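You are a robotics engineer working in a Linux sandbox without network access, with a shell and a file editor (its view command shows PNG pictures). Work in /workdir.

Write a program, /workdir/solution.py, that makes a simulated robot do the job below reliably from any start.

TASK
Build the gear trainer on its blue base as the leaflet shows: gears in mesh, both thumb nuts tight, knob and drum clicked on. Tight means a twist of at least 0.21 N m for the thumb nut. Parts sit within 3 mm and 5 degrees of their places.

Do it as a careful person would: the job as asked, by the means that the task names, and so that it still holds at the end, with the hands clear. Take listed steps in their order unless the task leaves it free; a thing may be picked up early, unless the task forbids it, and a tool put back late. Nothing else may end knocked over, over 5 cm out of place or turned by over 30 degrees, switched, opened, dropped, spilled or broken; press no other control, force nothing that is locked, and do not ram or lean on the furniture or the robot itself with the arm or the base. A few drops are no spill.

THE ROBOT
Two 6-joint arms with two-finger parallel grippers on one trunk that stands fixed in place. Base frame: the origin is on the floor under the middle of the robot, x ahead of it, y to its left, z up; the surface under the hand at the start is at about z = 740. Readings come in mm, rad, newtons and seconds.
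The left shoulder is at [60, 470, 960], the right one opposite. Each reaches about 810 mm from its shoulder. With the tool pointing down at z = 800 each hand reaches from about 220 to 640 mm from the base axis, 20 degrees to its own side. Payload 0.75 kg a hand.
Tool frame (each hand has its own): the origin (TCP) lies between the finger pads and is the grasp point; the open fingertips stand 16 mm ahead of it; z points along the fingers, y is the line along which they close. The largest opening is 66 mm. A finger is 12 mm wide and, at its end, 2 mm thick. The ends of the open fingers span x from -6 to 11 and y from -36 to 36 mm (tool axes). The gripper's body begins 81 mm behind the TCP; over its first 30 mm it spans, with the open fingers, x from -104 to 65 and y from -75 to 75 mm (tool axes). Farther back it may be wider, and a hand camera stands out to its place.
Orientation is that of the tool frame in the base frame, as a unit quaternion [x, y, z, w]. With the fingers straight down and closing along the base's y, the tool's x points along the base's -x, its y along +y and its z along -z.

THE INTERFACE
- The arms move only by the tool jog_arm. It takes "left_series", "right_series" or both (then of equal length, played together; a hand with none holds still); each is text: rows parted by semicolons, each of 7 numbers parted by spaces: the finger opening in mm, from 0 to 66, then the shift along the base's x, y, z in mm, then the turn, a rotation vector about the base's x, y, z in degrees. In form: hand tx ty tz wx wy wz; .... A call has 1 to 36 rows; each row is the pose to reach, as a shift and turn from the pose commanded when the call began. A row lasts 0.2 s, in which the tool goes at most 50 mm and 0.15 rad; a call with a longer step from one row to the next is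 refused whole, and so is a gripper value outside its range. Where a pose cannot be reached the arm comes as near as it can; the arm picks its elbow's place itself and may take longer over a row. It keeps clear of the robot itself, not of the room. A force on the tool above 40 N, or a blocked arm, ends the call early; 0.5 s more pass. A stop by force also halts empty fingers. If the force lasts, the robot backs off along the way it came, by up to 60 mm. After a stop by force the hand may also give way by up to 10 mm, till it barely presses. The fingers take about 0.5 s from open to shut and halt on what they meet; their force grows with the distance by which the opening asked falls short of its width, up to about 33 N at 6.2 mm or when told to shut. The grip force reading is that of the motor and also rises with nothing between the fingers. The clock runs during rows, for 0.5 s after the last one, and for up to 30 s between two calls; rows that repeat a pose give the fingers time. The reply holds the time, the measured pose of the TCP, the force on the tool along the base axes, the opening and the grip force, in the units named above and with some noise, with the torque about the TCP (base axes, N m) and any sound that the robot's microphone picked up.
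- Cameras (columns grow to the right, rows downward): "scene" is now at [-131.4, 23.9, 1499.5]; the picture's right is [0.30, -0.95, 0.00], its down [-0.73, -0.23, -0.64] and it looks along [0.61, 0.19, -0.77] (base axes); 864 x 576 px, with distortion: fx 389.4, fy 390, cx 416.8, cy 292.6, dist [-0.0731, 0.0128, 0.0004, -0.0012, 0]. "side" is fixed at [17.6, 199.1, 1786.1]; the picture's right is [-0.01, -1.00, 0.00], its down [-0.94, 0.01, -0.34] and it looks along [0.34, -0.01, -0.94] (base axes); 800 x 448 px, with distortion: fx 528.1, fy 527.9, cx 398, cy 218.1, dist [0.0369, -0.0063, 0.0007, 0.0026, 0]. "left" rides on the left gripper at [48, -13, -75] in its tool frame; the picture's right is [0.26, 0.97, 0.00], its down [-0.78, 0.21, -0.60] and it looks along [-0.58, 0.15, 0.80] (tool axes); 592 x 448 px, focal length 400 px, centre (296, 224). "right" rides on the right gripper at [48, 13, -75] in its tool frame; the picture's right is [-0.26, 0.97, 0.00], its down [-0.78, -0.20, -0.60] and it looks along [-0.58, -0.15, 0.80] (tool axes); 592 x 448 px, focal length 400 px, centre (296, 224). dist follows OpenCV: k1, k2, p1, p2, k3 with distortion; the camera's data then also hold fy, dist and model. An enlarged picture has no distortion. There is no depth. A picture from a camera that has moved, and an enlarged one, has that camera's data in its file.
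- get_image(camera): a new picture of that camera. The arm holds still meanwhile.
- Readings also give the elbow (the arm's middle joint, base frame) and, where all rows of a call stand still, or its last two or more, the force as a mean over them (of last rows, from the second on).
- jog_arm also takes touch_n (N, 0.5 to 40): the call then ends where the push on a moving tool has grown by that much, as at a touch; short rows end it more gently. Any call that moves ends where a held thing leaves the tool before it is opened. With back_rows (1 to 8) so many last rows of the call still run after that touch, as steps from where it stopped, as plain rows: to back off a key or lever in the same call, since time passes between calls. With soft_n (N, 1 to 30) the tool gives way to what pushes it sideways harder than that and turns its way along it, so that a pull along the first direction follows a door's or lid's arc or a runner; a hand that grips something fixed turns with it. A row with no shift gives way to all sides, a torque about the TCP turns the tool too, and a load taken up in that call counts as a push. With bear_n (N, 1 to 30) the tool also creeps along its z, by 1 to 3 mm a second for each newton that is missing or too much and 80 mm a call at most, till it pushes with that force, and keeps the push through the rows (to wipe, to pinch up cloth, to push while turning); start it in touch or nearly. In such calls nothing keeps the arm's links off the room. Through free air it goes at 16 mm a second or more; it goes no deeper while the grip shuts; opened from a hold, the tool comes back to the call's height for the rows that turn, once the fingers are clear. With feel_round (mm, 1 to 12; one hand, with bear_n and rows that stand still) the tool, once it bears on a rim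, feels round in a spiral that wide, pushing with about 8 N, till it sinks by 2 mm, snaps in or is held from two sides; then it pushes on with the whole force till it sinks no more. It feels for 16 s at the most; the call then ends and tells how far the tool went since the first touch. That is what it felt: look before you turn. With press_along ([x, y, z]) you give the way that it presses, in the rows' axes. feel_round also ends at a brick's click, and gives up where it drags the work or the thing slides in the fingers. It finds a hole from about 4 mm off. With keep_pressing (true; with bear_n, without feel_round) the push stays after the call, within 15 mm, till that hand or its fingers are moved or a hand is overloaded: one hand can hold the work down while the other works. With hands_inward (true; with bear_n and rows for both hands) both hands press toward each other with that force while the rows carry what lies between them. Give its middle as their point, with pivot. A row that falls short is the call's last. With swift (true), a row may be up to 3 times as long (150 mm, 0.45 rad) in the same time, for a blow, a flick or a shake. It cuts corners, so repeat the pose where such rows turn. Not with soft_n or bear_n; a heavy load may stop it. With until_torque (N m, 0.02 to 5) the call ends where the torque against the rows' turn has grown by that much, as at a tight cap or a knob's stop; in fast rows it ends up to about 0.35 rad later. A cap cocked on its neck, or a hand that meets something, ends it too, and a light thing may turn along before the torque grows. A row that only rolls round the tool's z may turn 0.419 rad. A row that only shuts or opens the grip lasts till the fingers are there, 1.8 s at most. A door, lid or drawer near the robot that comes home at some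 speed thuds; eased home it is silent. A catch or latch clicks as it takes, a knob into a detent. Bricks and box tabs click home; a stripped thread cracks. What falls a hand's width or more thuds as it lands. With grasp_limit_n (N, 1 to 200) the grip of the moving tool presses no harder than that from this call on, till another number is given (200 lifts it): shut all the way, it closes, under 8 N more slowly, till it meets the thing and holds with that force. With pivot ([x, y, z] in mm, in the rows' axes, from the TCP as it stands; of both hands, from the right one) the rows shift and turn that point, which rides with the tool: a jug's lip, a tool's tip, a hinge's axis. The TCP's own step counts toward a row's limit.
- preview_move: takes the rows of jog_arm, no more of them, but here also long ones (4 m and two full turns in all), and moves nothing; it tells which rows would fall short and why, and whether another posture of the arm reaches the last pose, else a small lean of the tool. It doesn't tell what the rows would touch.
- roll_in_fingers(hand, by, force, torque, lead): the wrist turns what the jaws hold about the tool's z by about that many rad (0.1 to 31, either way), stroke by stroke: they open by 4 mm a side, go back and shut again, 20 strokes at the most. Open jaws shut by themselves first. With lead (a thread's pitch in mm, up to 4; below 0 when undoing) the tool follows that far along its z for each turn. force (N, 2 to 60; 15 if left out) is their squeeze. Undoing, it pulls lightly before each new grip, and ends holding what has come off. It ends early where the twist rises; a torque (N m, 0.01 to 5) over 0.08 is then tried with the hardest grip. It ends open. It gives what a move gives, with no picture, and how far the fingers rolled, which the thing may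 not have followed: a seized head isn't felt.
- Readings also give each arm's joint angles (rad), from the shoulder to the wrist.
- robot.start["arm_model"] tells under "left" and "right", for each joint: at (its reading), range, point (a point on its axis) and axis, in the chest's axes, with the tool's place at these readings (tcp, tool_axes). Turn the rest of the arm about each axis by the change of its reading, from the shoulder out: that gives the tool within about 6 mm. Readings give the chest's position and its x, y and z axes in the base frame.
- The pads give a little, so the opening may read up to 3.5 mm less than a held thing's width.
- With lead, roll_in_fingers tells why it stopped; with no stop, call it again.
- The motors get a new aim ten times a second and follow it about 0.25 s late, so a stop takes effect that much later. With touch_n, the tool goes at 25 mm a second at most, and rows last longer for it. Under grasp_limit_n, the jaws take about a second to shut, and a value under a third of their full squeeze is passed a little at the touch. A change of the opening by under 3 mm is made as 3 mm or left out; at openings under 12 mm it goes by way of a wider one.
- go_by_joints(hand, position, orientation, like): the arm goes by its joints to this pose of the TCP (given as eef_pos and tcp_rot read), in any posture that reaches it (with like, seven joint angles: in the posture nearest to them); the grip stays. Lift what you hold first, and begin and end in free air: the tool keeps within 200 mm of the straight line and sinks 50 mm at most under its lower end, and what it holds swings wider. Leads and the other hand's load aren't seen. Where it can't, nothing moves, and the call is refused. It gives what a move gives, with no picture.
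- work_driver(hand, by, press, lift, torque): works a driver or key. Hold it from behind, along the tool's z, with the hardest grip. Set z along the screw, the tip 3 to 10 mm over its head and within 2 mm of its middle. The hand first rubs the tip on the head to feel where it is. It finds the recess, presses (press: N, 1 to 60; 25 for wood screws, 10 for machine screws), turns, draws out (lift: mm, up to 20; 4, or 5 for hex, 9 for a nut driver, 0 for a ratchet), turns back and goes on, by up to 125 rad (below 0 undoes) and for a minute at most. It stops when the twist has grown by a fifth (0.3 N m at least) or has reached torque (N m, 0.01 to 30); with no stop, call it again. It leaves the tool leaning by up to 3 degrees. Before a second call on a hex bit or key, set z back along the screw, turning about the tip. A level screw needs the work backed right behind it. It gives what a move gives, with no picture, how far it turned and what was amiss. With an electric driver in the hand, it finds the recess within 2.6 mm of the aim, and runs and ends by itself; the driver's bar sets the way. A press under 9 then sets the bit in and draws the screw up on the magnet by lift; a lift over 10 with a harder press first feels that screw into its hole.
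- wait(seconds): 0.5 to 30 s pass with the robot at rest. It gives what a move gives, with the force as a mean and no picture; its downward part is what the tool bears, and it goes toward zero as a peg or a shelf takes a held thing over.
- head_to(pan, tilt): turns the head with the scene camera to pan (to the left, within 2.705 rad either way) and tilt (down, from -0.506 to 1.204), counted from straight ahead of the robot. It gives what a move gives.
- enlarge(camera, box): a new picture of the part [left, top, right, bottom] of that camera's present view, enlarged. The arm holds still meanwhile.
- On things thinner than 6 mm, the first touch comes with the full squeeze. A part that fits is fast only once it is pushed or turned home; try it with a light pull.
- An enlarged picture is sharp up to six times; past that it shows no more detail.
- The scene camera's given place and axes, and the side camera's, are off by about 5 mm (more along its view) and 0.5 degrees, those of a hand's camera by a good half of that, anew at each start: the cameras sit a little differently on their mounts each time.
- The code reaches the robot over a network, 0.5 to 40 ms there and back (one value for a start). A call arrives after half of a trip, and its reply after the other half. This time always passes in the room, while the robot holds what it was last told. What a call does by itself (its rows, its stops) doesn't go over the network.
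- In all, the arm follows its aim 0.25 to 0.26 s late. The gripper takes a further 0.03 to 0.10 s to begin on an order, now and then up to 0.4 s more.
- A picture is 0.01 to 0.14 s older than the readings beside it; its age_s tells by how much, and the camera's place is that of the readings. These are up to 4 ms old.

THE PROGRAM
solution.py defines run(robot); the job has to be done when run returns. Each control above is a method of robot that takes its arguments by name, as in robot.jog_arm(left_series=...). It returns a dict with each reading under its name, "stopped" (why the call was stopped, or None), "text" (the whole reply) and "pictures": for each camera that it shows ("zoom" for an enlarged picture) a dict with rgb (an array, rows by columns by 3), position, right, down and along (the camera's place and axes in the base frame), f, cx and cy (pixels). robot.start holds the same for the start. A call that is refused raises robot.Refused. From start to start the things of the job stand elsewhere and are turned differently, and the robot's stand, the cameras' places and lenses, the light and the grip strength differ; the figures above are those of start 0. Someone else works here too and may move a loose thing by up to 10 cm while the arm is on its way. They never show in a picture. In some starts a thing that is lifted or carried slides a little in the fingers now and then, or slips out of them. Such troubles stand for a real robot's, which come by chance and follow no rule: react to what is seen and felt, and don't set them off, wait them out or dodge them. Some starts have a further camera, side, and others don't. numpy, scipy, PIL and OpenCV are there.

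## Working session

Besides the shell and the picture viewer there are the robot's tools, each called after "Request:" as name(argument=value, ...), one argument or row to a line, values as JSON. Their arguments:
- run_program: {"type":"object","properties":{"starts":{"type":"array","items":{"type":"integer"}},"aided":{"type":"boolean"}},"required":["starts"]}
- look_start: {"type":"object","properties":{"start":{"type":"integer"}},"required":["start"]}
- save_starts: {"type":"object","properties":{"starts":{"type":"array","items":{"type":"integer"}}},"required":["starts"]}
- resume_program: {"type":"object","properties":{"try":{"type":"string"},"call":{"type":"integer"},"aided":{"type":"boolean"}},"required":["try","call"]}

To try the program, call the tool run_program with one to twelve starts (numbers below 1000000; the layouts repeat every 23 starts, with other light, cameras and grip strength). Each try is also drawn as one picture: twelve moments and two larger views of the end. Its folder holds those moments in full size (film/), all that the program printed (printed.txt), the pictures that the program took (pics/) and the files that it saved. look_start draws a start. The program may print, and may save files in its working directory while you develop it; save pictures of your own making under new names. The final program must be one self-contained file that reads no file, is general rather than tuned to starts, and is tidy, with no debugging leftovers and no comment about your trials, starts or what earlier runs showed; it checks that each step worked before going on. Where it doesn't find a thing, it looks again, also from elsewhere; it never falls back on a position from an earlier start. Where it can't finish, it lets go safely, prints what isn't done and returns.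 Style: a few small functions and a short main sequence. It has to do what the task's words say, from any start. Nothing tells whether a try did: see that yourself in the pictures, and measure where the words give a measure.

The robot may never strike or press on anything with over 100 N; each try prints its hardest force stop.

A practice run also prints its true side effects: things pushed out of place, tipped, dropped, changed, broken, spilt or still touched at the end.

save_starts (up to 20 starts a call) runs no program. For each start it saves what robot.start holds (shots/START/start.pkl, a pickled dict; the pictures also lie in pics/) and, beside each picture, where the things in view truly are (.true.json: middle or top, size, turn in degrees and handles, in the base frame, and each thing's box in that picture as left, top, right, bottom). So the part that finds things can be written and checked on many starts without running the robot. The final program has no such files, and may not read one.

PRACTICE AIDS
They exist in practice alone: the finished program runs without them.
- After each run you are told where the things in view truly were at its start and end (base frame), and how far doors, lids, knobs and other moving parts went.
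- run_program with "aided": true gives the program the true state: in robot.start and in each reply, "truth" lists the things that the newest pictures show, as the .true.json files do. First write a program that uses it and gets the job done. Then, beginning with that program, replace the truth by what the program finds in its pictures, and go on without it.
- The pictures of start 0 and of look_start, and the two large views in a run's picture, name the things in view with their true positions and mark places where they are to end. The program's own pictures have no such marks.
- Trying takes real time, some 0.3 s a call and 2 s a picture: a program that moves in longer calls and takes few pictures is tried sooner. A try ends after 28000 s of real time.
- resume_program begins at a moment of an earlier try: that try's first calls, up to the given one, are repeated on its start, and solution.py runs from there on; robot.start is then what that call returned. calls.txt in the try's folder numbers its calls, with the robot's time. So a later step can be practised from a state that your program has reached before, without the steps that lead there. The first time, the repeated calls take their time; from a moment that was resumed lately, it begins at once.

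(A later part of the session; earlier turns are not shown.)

View /tmp/a.png

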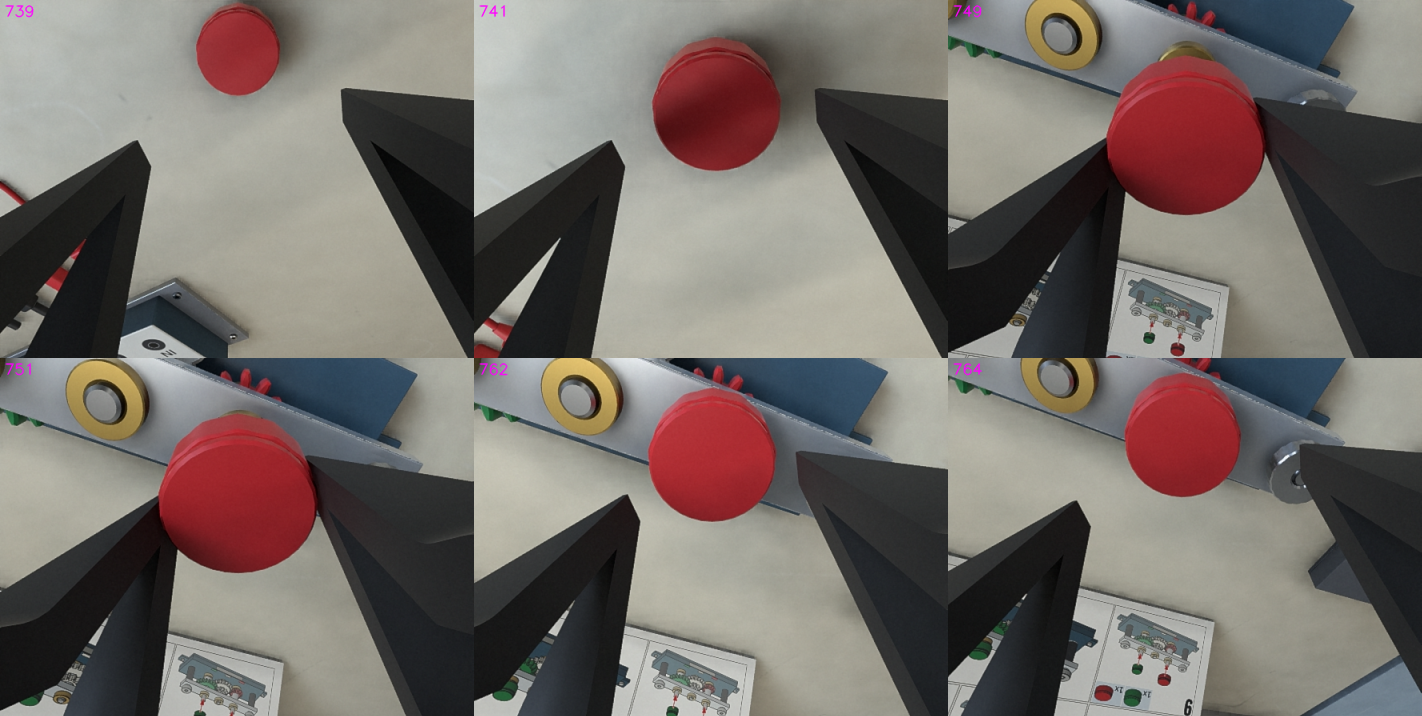

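Request:
run_program(
  starts=[250,251,252,253,254,255,256,257,258,259,260],
)

```text
start 250: the program ran to its end; ended at 1662 s after 712 calls; force stops 0; side effects: none; picture: runs/057_start250/film.png
truly, at the start (base frame, mm): brass bush middle [555.0, 124.0, 748.0], turned -25.0 degrees; brass bush middle [437.0, 29.0, 748.0], turned -93.0 degrees; brass bush middle [412.0, 219.0, 748.0], turned -117.0 degrees; brass bush middle [313.0, 187.0, 748.0], turned 51.0 degrees; brass bush middle [417.0, -62.0, 748.0], turned -15.0 degrees; brass bush middle [561.0, -15.0, 748.0], turned -83.0 degrees; red gear shaft middle [401.0, 282.0, 782.0], turned 98.0 degrees; white gear shaft middle [574.0, 196.0, 772.0], turned -176.0 degrees; green gear shaft middle [352.0, 375.0, 782.0], turned 71.0 degrees; bearing bridge middle [352.0, -52.0, 745.0], turned -92.0 degrees; spacer pillar middle [535.0, -126.0, 762.0], turned -147.0 degrees; spacer pillar middle [449.0, -243.0, 762.0], turned -160.0 degrees; thumb nut middle [540.0, -182.0, 747.0], turned -131.0 degrees; thumb nut middle [415.0, -155.0, 747.0], turned -133.0 degrees; hand knob middle [405.0, -391.0, 748.0], turned 123.0 degrees; output drum middle [506.0, -302.0, 748.0], turned 33.0 degrees
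truly, at the end (base frame, mm): brass bush middle [497.0, -38.0, 811.0], turned -5.0 degrees; brass bush middle [497.0, 10.0, 757.0], turned -121.0 degrees; brass bush middle [497.0, 58.0, 757.0], turned -149.0 degrees; brass bush middle [497.0, 10.0, 811.0], turned -164.0 degrees; brass bush middle [497.0, -38.0, 757.0], turned -36.0 degrees; brass bush middle [497.0, 58.0, 811.0], turned -78.0 degrees; red gear shaft middle [497.0, 58.0, 792.0], turned 63.0 degrees; white gear shaft middle [496.0, 10.0, 786.0], turned 178.0 degrees; green gear shaft middle [497.0, -38.0, 792.0], turned -105.0 degrees; bearing bridge middle [497.0, 10.0, 806.0], turned -90.0 degrees; spacer pillar middle [497.0, -94.0, 780.0], turned -122.0 degrees; spacer pillar middle [497.0, 114.0, 780.0], turned -102.0 degrees; thumb nut middle [497.0, -94.0, 818.0], turned -121.0 degrees; thumb nut middle [497.0, 114.0, 818.0], turned 0.0 degrees; hand knob middle [497.0, 58.0, 831.0], turned -48.0 degrees; output drum middle [497.0, -38.0, 831.0], turned 30.0 degrees

start 251: the program ran to its end; ended at 1684 s after 754 calls; force stops 0; side effects: none; picture: runs/057_start251/film.png
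truly, at the start (base frame, mm): brass bush middle [606.0, 172.0, 748.0], turned 155.0 degrees; brass bush middle [415.0, 301.0, 748.0], turned -92.0 degrees; brass bush middle [642.0, 52.0, 748.0], turned -139.0 degrees; brass bush middle [658.0, 247.0, 748.0], turned 7.0 degrees; brass bush middle [341.0, 229.0, 748.0], turned 140.0 degrees; brass bush middle [578.0, -23.0, 748.0], turned -160.0 degrees; red gear shaft middle [415.0, 236.0, 782.0], turned -45.0 degrees; white gear shaft middle [416.0, 79.0, 772.0], turned -92.0 degrees; green gear shaft middle [703.0, 324.0, 782.0], turned -130.0 degrees; bearing bridge middle [346.0, 47.0, 745.0], turned -79.0 degrees; spacer pillar middle [696.0, -290.0, 762.0], turned -117.0 degrees; spacer pillar middle [533.0, -244.0, 762.0], turned -172.0 degrees; thumb nut middle [349.0, -263.0, 747.0], turned -154.0 degrees; thumb nut middle [418.0, -229.0, 747.0], turned -135.0 degrees; hand knob middle [618.0, -128.0, 748.0], turned -127.0 degrees; output drum middle [621.0, -308.0, 748.0], turned 39.0 degrees
truly, at the end (base frame, mm): brass bush middle [497.0, 10.0, 757.0], turned 135.0 degrees; brass bush middle [497.0, 58.0, 757.0], turned -25.0 degrees; brass bush middle [497.0, -38.0, 811.0], turned -150.0 degrees; brass bush middle [497.0, 10.0, 811.0], turned -19.0 degrees; brass bush middle [497.0, -38.0, 757.0], turned 7.0 degrees; brass bush middle [497.0, 58.0, 811.0], turned -150.0 degrees; red gear shaft middle [497.0, 58.0, 792.0], turned -59.0 degrees; white gear shaft middle [497.0, 10.0, 786.0], turned 18.0 degrees; green gear shaft middle [497.0, -38.0, 792.0], turned -172.0 degrees; bearing bridge middle [497.0, 10.0, 806.0], turned -90.0 degrees; spacer pillar middle [497.0, -94.0, 780.0], turned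 -41.0 degrees; spacer pillar middle [497.0, 114.0, 780.0], turned -112.0 degrees; thumb nut middle [497.0, 114.0, 818.0], turned 25.0 degrees; thumb nut middle [497.0, -94.0, 818.0], turned -124.0 degrees; hand knob middle [497.0, 58.0, 831.0], turned -118.0 degrees; output drum middle [497.0, -38.0, 831.0], turned 68.0 degrees
Trying again: the bush isn't where it was
Trying again: the bush isn't where it was

start 252: the program ran to its end; ended at 1690 s after 807 calls; force stops 0; side effects: none; picture: runs/057_start252/film.png
truly, at the start (base frame, mm): brass bush middle [350.0, 284.0, 748.0], turned 14.0 degrees; brass bush middle [308.0, 174.0, 748.0], turned -76.0 degrees; brass bush middle [287.0, 249.0, 748.0], turned 47.0 degrees; brass bush middle [363.0, 122.0, 748.0], turned 66.0 degrees; brass bush middle [597.0, 107.0, 748.0], turned -83.0 degrees; brass bush middle [573.0, 15.0, 748.0], turned -62.0 degrees; red gear shaft middle [430.0, 122.0, 782.0], turned -33.0 degrees; white gear shaft middle [649.0, 249.0, 772.0], turned -62.0 degrees; green gear shaft middle [459.0, 346.0, 782.0], turned 147.0 degrees; bearing bridge middle [334.0, -67.0, 745.0], turned -69.0 degrees; spacer pillar middle [584.0, -199.0, 762.0], turned 99.0 degrees; spacer pillar middle [387.0, -270.0, 762.0], turned 30.0 degrees; thumb nut middle [359.0, -319.0, 747.0], turned -56.0 degrees; thumb nut middle [497.0, -346.0, 747.0], turned 134.0 degrees; hand knob middle [379.0, -407.0, 748.0], turned 180.0 degrees; output drum middle [598.0, -309.0, 748.0], turned -52.0 degrees
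truly, at the end (base frame, mm): brass bush middle [497.0, -38.0, 757.0], turned -156.0 degrees; brass bush middle [497.0, 58.0, 757.0], turned 27.0 degrees; brass bush middle [497.0, 10.0, 811.0], turned -173.0 degrees; brass bush middle [497.0, 10.0, 757.0], turned 109.0 degrees; brass bush middle [497.0, -38.0, 811.0], turned -95.0 degrees; brass bush middle [497.0, 58.0, 811.0], turned 101.0 degrees; red gear shaft middle [497.0, 58.0, 792.0], turned -33.0 degrees; white gear shaft middle [497.0, 10.0, 786.0], turned -53.0 degrees; green gear shaft middle [497.0, -38.0, 792.0], turned -40.0 degrees; bearing bridge middle [497.0, 10.0, 806.0], turned 90.0 degrees; spacer pillar middle [497.0, -94.0, 780.0], turned 114.0 degrees; spacer pillar middle [497.0, 114.0, 780.0], turned 64.0 degrees; thumb nut middle [497.0, 114.0, 818.0], turned 160.0 degrees; thumb nut middle [497.0, -94.0, 818.0], turned 162.0 degrees; hand knob middle [497.0, 58.0, 831.0], turned 74.0 degrees; output drum middle [497.0, -38.0, 831.0], turned -33.0 degrees

start 253: the program ran to its end; ended at 1417 s after 651 calls; force stops 0; side effects: none; picture: runs/057_start253/film.png
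truly, at the start (base frame, mm): brass bush middle [346.0, 116.0, 748.0], turned -64.0 degrees; brass bush middle [357.0, 585.0, 748.0], turned 105.0 degrees; brass bush middle [257.0, 364.0, 748.0], turned -83.0 degrees; brass bush middle [583.0, 382.0, 748.0], turned 131.0 degrees; brass bush middle [362.0, 168.0, 748.0], turned 103.0 degrees; brass bush middle [714.0, 482.0, 748.0], turned -30.0 degrees; red gear shaft middle [290.0, 456.0, 782.0], turned -151.0 degrees; white gear shaft middle [336.0, 300.0, 776.0], turned 109.0 degrees; green gear shaft middle [473.0, 373.0, 782.0], turned -105.0 degrees; bearing bridge middle [579.0, 159.0, 745.0], turned -98.0 degrees; spacer pillar middle [484.0, -102.0, 762.0], turned -17.0 degrees; spacer pillar middle [424.0, -59.0, 762.0], turned 155.0 degrees; thumb nut middle [285.0, -9.0, 747.0], turned -87.0 degrees; thumb nut middle [575.0, -24.0, 747.0], turned -147.0 degrees; hand knob middle [300.0, -184.0, 748.0], turned 111.0 degrees; output drum middle [431.0, -128.0, 748.0], turned 168.0 degrees
truly, at the end (base frame, mm): brass bush middle [447.0, 112.0, 757.0], turned -60.0 degrees; brass bush middle [447.0, 160.0, 811.0], turned 44.0 degrees; brass bush middle [447.0, 207.0, 811.0], turned -87.0 degrees; brass bush middle [447.0, 160.0, 757.0], turned 101.0 degrees; brass bush middle [447.0, 208.0, 757.0], turned 112.0 degrees; brass bush middle [448.0, 112.0, 811.0], turned -135.0 degrees; red gear shaft middle [447.0, 207.0, 792.0], turned -179.0 degrees; white gear shaft middle [447.0, 160.0, 786.0], turned 107.0 degrees; green gear shaft middle [447.0, 112.0, 792.0], turned -134.0 degrees; bearing bridge middle [447.0, 160.0, 806.0], turned -90.0 degrees; spacer pillar middle [447.0, 56.0, 780.0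], turned -26.0 degrees; spacer pillar middle [447.0, 264.0, 780.0], turned 100.0 degrees; thumb nut middle [447.0, 264.0, 818.0], turned -43.0 degrees; thumb nut middle [447.0, 56.0, 818.0], turned -147.0 degrees; hand knob middle [447.0, 207.0, 831.0], turned 29.0 degrees; output drum middle [447.0, 112.0, 831.0], turned -97.0 degrees

start 254: the program ran to its end; ended at 1702 s after 838 calls; force stops 0; side effects: none; picture: runs/057_start254/film.png
truly, at the start (base frame, mm): brass bush middle [239.0, 271.0, 748.0], turned -106.0 degrees; brass bush middle [401.0, 433.0, 748.0], turned -141.0 degrees; brass bush middle [569.0, 236.0, 748.0], turned 49.0 degrees; brass bush middle [604.0, 365.0, 748.0], turned -137.0 degrees; brass bush middle [358.0, 253.0, 748.0], turned 134.0 degrees; brass bush middle [283.0, 417.0, 748.0], turned -121.0 degrees; red gear shaft middle [315.0, 160.0, 756.0], turned -49.0 degrees; white gear shaft middle [314.0, 336.0, 776.0], turned 71.0 degrees; green gear shaft middle [573.0, 140.0, 782.0], turned 31.0 degrees; bearing bridge middle [259.0, 18.0, 745.0], turned 98.0 degrees; spacer pillar middle [608.0, 17.0, 762.0], turned -61.0 degrees; spacer pillar middle [371.0, -353.0, 762.0], turned -176.0 degrees; thumb nut middle [253.0, -292.0, 747.0], turned -144.0 degrees; thumb nut middle [539.0, 34.0, 747.0], turned 7.0 degrees; hand knob middle [436.0, -265.0, 748.0], turned -120.0 degrees; output drum middle [652.0, -110.0, 748.0], turned 38.0 degrees
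truly, at the end (base frame, mm): brass bush middle [447.0, 107.0, 811.0], turned -64.0 degrees; brass bush middle [447.0, 108.0, 757.0], turned -178.0 degrees; brass bush middle [447.0, 60.0, 757.0], turned 23.0 degrees; brass bush middle [447.0, 12.0, 757.0], turned -173.0 degrees; brass bush middle [447.0, 59.0, 811.0], turned 159.0 degrees; brass bush middle [447.0, 11.0, 811.0], turned 103.0 degrees; red gear shaft middle [447.0, 107.0, 792.0], turned -81.0 degrees; white gear shaft middle [447.0, 60.0, 786.0], turned 86.0 degrees; green gear shaft middle [447.0, 12.0, 792.0], turned -17.0 degrees; bearing bridge middle [447.0, 60.0, 806.0], turned 90.0 degrees; spacer pillar middle [447.0, 164.0, 780.0], turned -149.0 degrees; spacer pillar middle [447.0, -44.0, 780.0], turned -107.0 degrees; thumb nut middle [447.0, -44.0, 818.0], turned 121.0 degrees; thumb nut middle [447.0, 164.0, 818.0], turned -58.0 degrees; hand knob middle [447.0, 107.0, 831.0], turned 151.0 degrees; output drum middle [447.0, 12.0, 831.0], turned 87.0 degrees
Trying again: the green gear slipped out of the fingers
Trying again: the bush slipped out of the fingers
Trying again: the thumb nut isn't fast

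start 255: the program ran to its end; ended at 1629 s after 765 calls; force stops 0; side effects: none; picture: runs/057_start255/film.png
truly, at the start (base frame, mm): brass bush middle [416.0, 200.0, 748.0], turned -61.0 degrees; brass bush middle [257.0, 416.0, 748.0], turned 90.0 degrees; brass bush middle [484.0, 241.0, 748.0], turned 59.0 degrees; brass bush middle [286.0, 270.0, 748.0], turned 35.0 degrees; brass bush middle [540.0, 44.0, 748.0], turned 55.0 degrees; brass bush middle [358.0, -38.0, 748.0], turned -80.0 degrees; red gear shaft middle [683.0, 296.0, 782.0], turned -129.0 degrees; white gear shaft middle [585.0, 180.0, 776.0], turned 15.0 degrees; green gear shaft middle [491.0, 439.0, 782.0], turned -29.0 degrees; bearing bridge middle [296.0, 116.0, 745.0], turned -64.0 degrees; spacer pillar middle [556.0, -68.0, 762.0], turned 38.0 degrees; spacer pillar middle [506.0, -55.0, 762.0], turned -77.0 degrees; thumb nut middle [300.0, -265.0, 747.0], turned 47.0 degrees; thumb nut middle [463.0, -103.0, 747.0], turned -4.0 degrees; hand knob middle [297.0, -104.0, 748.0], turned 37.0 degrees; output drum middle [450.0, -242.0, 748.0], turned 8.0 degrees
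truly, at the end (base frame, mm): brass bush middle [447.0, 108.0, 757.0], turned -47.0 degrees; brass bush middle [447.0, 108.0, 811.0], turned 125.0 degrees; brass bush middle [447.0, 60.0, 757.0], turned 40.0 degrees; brass bush middle [447.0, 60.0, 811.0], turned 109.0 degrees; brass bush middle [447.0, 12.0, 811.0], turned 62.0 degrees; brass bush middle [447.0, 12.0, 757.0], turned -75.0 degrees; red gear shaft middle [447.0, 108.0, 792.0], turned -173.0 degrees; white gear shaft middle [447.0, 60.0, 786.0], turned -4.0 degrees; green gear shaft middle [447.0, 12.0, 792.0], turned 128.0 degrees; bearing bridge middle [447.0, 59.0, 806.0], turned -90.0 degrees; spacer pillar middle [447.0, -44.0, 780.0], turned 46.0 degrees; spacer pillar middle [447.0, 164.0, 780.0], turned -23.0 degrees; thumb nut middle [447.0, 164.0, 818.0], turned 83.0 degrees; thumb nut middle [447.0, -44.0, 818.0], turned -23.0 degrees; hand knob middle [447.0, 108.0, 831.0], turned 60.0 degrees; output drum middle [447.0, 12.0, 831.0], turned 72.0 degrees
Trying again: the green gear slipped out of the fingers

start 256: the program ran to its end; ended at 1413 s after 648 calls; force stops 0; side effects: none; picture: runs/057_start256/film.png
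truly, at the start (base frame, mm): brass bush middle [271.0, 302.0, 748.0], turned -65.0 degrees; brass bush middle [305.0, 433.0, 748.0], turned -118.0 degrees; brass bush middle [231.0, 50.0, 748.0], turned -100.0 degrees; brass bush middle [617.0, 256.0, 748.0], turned 46.0 degrees; brass bush middle [295.0, 360.0, 748.0], turned -35.0 degrees; brass bush middle [556.0, 186.0, 748.0], turned -20.0 degrees; red gear shaft middle [384.0, 244.0, 782.0], turned 178.0 degrees; white gear shaft middle [576.0, 112.0, 776.0], turned 106.0 degrees; green gear shaft middle [483.0, 442.0, 782.0], turned -164.0 degrees; bearing bridge middle [580.0, -72.0, 745.0], turned -87.0 degrees; spacer pillar middle [505.0, -327.0, 762.0], turned -176.0 degrees; spacer pillar middle [546.0, -223.0, 762.0], turned -84.0 degrees; thumb nut middle [336.0, -142.0, 747.0], turned 73.0 degrees; thumb nut middle [284.0, 147.0, 747.0], turned -143.0 degrees; hand knob middle [349.0, -266.0, 748.0], turned 22.0 degrees; output drum middle [462.0, -203.0, 748.0], turned -76.0 degrees
truly, at the end (base frame, mm): brass bush middle [447.0, 108.0, 757.0], turned -74.0 degrees; brass bush middle [447.0, 12.0, 811.0], turned -72.0 degrees; brass bush middle [447.0, 60.0, 811.0], turned -14.0 degrees; brass bush middle [447.0, 12.0, 757.0], turned 17.0 degrees; brass bush middle [447.0, 108.0, 811.0], turned -62.0 degrees; brass bush middle [447.0, 60.0, 757.0], turned -40.0 degrees; red gear shaft middle [447.0, 108.0, 792.0], turned 169.0 degrees; white gear shaft middle [447.0, 60.0, 786.0], turned 95.0 degrees; green gear shaft middle [447.0, 12.0, 792.0], turned 160.0 degrees; bearing bridge middle [447.0, 60.0, 806.0], turned -90.0 degrees; spacer pillar middle [447.0, 164.0, 780.0], turned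 -108.0 degrees; spacer pillar middle [447.0, -45.0, 780.0], turned -64.0 degrees; thumb nut middle [447.0, -44.0, 818.0], turned 82.0 degrees; thumb nut middle [447.0, 164.0, 818.0], turned -117.0 degrees; hand knob middle [447.0, 108.0, 831.0], turned -123.0 degrees; output drum middle [447.0, 12.0, 831.0], turned -30.0 degrees

start 257: the program ran to its end; ended at 1639 s after 714 calls; force stops 0; side effects: none; picture: runs/057_start257/film.png
truly, at the start (base frame, mm): brass bush middle [357.0, -13.0, 748.0], turned -100.0 degrees; brass bush middle [376.0, 121.0, 748.0], turned 128.0 degrees; brass bush middle [535.0, -51.0, 748.0], turned -79.0 degrees; brass bush middle [261.0, 256.0, 748.0], turned -17.0 degrees; brass bush middle [528.0, -187.0, 748.0], turned -116.0 degrees; brass bush middle [352.0, -98.0, 748.0], turned 131.0 degrees; red gear shaft middle [536.0, 4.0, 756.0], turned -37.0 degrees; white gear shaft middle [616.0, 176.0, 772.0], turned -143.0 degrees; green gear shaft middle [446.0, 234.0, 770.0], turned -146.0 degrees; bearing bridge middle [253.0, -9.0, 745.0], turned 77.0 degrees; spacer pillar middle [363.0, -168.0, 762.0], turned -8.0 degrees; spacer pillar middle [541.0, -533.0, 762.0], turned 147.0 degrees; thumb nut middle [368.0, -347.0, 747.0], turned 55.0 degrees; thumb nut middle [359.0, -287.0, 747.0], turned -55.0 degrees; hand knob middle [595.0, -278.0, 748.0], turned 81.0 degrees; output drum middle [599.0, -194.0, 748.0], turned 115.0 degrees
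truly, at the end (base frame, mm): brass bush middle [447.0, -92.0, 757.0], turned -140.0 degrees; brass bush middle [447.0, -92.0, 811.0], turned 54.0 degrees; brass bush middle [447.0, -140.0, 811.0], turned -93.0 degrees; brass bush middle [447.0, -188.0, 811.0], turned -58.0 degrees; brass bush middle [447.0, -188.0, 757.0], turned -111.0 degrees; brass bush middle [447.0, -140.0, 757.0], turned 119.0 degrees; red gear shaft middle [447.0, -92.0, 792.0], turned 120.0 degrees; white gear shaft middle [448.0, -140.0, 786.0], turned -160.0 degrees; green gear shaft middle [447.0, -188.0, 792.0], turned 113.0 degrees; bearing bridge middle [447.0, -140.0, 806.0], turned 90.0 degrees; spacer pillar middle [447.0, -244.0, 780.0], turned -22.0 degrees; spacer pillar middle [447.0, -36.0, 780.0], turned -146.0 degrees; thumb nut middle [447.0, -244.0, 818.0], turned 71.0 degrees; thumb nut middle [447.0, -36.0, 818.0], turned -91.0 degrees; hand knob middle [447.0, -92.0, 831.0], turned 107.0 degrees; output drum middle [447.0, -188.0, 831.0], turned 119.0 degrees
Trying again: the bridge slipped out of the fingers
Trying again: the bridge slipped out of the fingers

start 258: the program ran to its end; ended at 1479 s after 679 calls; force stops 0; side effects: none; picture: runs/057_start258/film.png
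truly, at the start (base frame, mm): brass bush middle [384.0, 199.0, 748.0], turned -17.0 degrees; brass bush middle [604.0, 167.0, 748.0], turned 60.0 degrees; brass bush middle [440.0, 222.0, 748.0], turned -38.0 degrees; brass bush middle [314.0, 235.0, 748.0], turned -53.0 degrees; brass bush middle [650.0, 405.0, 748.0], turned 109.0 degrees; brass bush middle [337.0, -157.0, 748.0], turned 12.0 degrees; red gear shaft middle [557.0, 101.0, 782.0], turned -49.0 degrees; white gear shaft middle [434.0, 32.0, 776.0], turned 65.0 degrees; green gear shaft middle [494.0, 393.0, 782.0], turned -42.0 degrees; bearing bridge middle [352.0, 11.0, 745.0], turned -89.0 degrees; spacer pillar middle [407.0, -244.0, 762.0], turned 37.0 degrees; spacer pillar middle [438.0, -355.0, 762.0], turned -64.0 degrees; thumb nut middle [416.0, -111.0, 747.0], turned 94.0 degrees; thumb nut middle [486.0, -252.0, 747.0], turned 98.0 degrees; hand knob middle [592.0, -276.0, 748.0], turned 157.0 degrees; output drum middle [640.0, -148.0, 748.0], turned -25.0 degrees
truly, at the end (base frame, mm): brass bush middle [497.0, 58.0, 811.0], turned -61.0 degrees; brass bush middle [497.0, 10.0, 811.0], turned 45.0 degrees; brass bush middle [497.0, 58.0, 757.0], turned -57.0 degrees; brass bush middle [497.0, -38.0, 811.0], turned 149.0 degrees; brass bush middle [497.0, 10.0, 757.0], turned 67.0 degrees; brass bush middle [497.0, -38.0, 757.0], turned -72.0 degrees; red gear shaft middle [497.0, 58.0, 792.0], turned -48.0 degrees; white gear shaft middle [497.0, 10.0, 786.0], turned 64.0 degrees; green gear shaft middle [497.0, -38.0, 792.0], turned 124.0 degrees; bearing bridge middle [497.0, 10.0, 806.0], turned -90.0 degrees; spacer pillar middle [497.0, -94.0, 780.0], turned 62.0 degrees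; spacer pillar middle [497.0, 114.0, 780.0], turned 8.0 degrees; thumb nut middle [497.0, 114.0, 818.0], turned 155.0 degrees; thumb nut middle [497.0, -94.0, 818.0], turned 103.0 degrees; hand knob middle [497.0, 58.0, 831.0], turned 133.0 degrees; output drum middle [497.0, -38.0, 831.0], turned 11.0 degrees
Trying again: the bush slipped out of the fingers

start 259: the program ran to its end; ended at 1631 s after 765 calls; force stops 0; side effects: none; picture: runs/057_start259/film.png
truly, at the start (base frame, mm): brass bush middle [368.0, 270.0, 748.0], turned -99.0 degrees; brass bush middle [271.0, 107.0, 748.0], turned 130.0 degrees; brass bush middle [563.0, 445.0, 748.0], turned -49.0 degrees; brass bush middle [506.0, 229.0, 748.0], turned -101.0 degrees; brass bush middle [249.0, 242.0, 748.0], turned -180.0 degrees; brass bush middle [261.0, -31.0, 748.0], turned 152.0 degrees; red gear shaft middle [374.0, 392.0, 782.0], turned -86.0 degrees; white gear shaft middle [574.0, 103.0, 776.0], turned 43.0 degrees; green gear shaft middle [586.0, 198.0, 782.0], turned -93.0 degrees; bearing bridge middle [341.0, -74.0, 745.0], turned 80.0 degrees; spacer pillar middle [356.0, -249.0, 762.0], turned -76.0 degrees; spacer pillar middle [447.0, -214.0, 762.0], turned -96.0 degrees; thumb nut middle [555.0, -142.0, 747.0], turned -5.0 degrees; thumb nut middle [607.0, -212.0, 747.0], turned 3.0 degrees; hand knob middle [503.0, -222.0, 748.0], turned 38.0 degrees; output drum middle [480.0, -150.0, 748.0], turned -180.0 degrees
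truly, at the end (base frame, mm): brass bush middle [447.0, 108.0, 811.0], turned -110.0 degrees; brass bush middle [447.0, 60.0, 757.0], turned 138.0 degrees; brass bush middle [447.0, 108.0, 757.0], turned -86.0 degrees; brass bush middle [447.0, 12.0, 757.0], turned -123.0 degrees; brass bush middle [447.0, 12.0, 811.0], turned -110.0 degrees; brass bush middle [447.0, 60.0, 811.0], turned -149.0 degrees; red gear shaft middle [447.0, 108.0, 792.0], turned -117.0 degrees; white gear shaft middle [447.0, 60.0, 786.0], turned 33.0 degrees; green gear shaft middle [447.0, 12.0, 792.0], turned -128.0 degrees; bearing bridge middle [447.0, 60.0, 806.0], turned 90.0 degrees; spacer pillar middle [447.0, 164.0, 780.0], turned -27.0 degrees; spacer pillar middle [447.0, -44.0, 780.0], turned -81.0 degrees; thumb nut middle [447.0, 164.0, 818.0], turned 46.0 degrees; thumb nut middle [447.0, -44.0, 818.0], turned 37.0 degrees; hand knob middle [447.0, 108.0, 831.0], turned -7.0 degrees; output drum middle [447.0, 12.0, 831.0], turned -176.0 degrees

start 260: the program ran to its end; ended at 1680 s after 795 calls; force stops 0; side effects: none; picture: runs/057_start260/film.png
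truly, at the start (base frame, mm): brass bush middle [474.0, 187.0, 748.0], turned 130.0 degrees; brass bush middle [335.0, 289.0, 748.0], turned -106.0 degrees; brass bush middle [643.0, 113.0, 748.0], turned 129.0 degrees; brass bush middle [452.0, 411.0, 748.0], turned 57.0 degrees; brass bush middle [710.0, 336.0, 748.0], turned 174.0 degrees; brass bush middle [332.0, 379.0, 748.0], turned 29.0 degrees; red gear shaft middle [577.0, 95.0, 782.0], turned -50.0 degrees; white gear shaft middle [378.0, 161.0, 776.0], turned 65.0 degrees; green gear shaft middle [457.0, 269.0, 782.0], turned 93.0 degrees; bearing bridge middle [339.0, -22.0, 745.0], turned -121.0 degrees; spacer pillar middle [633.0, 21.0, 762.0], turned -173.0 degrees; spacer pillar middle [408.0, -409.0, 762.0], turned 154.0 degrees; thumb nut middle [421.0, -330.0, 747.0], turned -20.0 degrees; thumb nut middle [473.0, -315.0, 747.0], turned -17.0 degrees; hand knob middle [623.0, -145.0, 748.0], turned -31.0 degrees; output drum middle [561.0, -321.0, 748.0], turned 23.0 degrees
truly, at the end (base frame, mm): brass bush middle [497.0, 10.0, 757.0], turned 86.0 degrees; brass bush middle [497.0, 10.0, 811.0], turned 24.0 degrees; brass bush middle [497.0, -38.0, 811.0], turned 101.0 degrees; brass bush middle [497.0, 58.0, 757.0], turned 113.0 degrees; brass bush middle [497.0, 58.0, 811.0], turned 180.0 degrees; brass bush middle [497.0, -38.0, 757.0], turned -159.0 degrees; red gear shaft middle [497.0, 58.0, 792.0], turned -55.0 degrees; white gear shaft middle [497.0, 10.0, 786.0], turned -74.0 degrees; green gear shaft middle [497.0, -38.0, 792.0], turned -82.0 degrees; bearing bridge middle [497.0, 10.0, 806.0], turned -90.0 degrees; spacer pillar middle [497.0, -94.0, 780.0], turned 48.0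 degrees; spacer pillar middle [497.0, 114.0, 780.0], turned -153.0 degrees; thumb nut middle [497.0, 114.0, 818.0], turned -153.0 degrees; thumb nut middle [497.0, -94.0, 818.0], turned -29.0 degrees; hand knob middle [497.0, 58.0, 831.0], turned -22.0 degrees; output drum middle [497.0, -38.0, 831.0], turned 48.0 degrees
```

```bash
cd /workdir && cmp solution.py old/final_056.py && echo same && python3 -m py_compile solution.py && wc -l solution.py && grep -nE "open\(|pickle|imwrite|truth|np\.load|\.save\(" solution.py | head
```

```text
same
1966 solution.py
```

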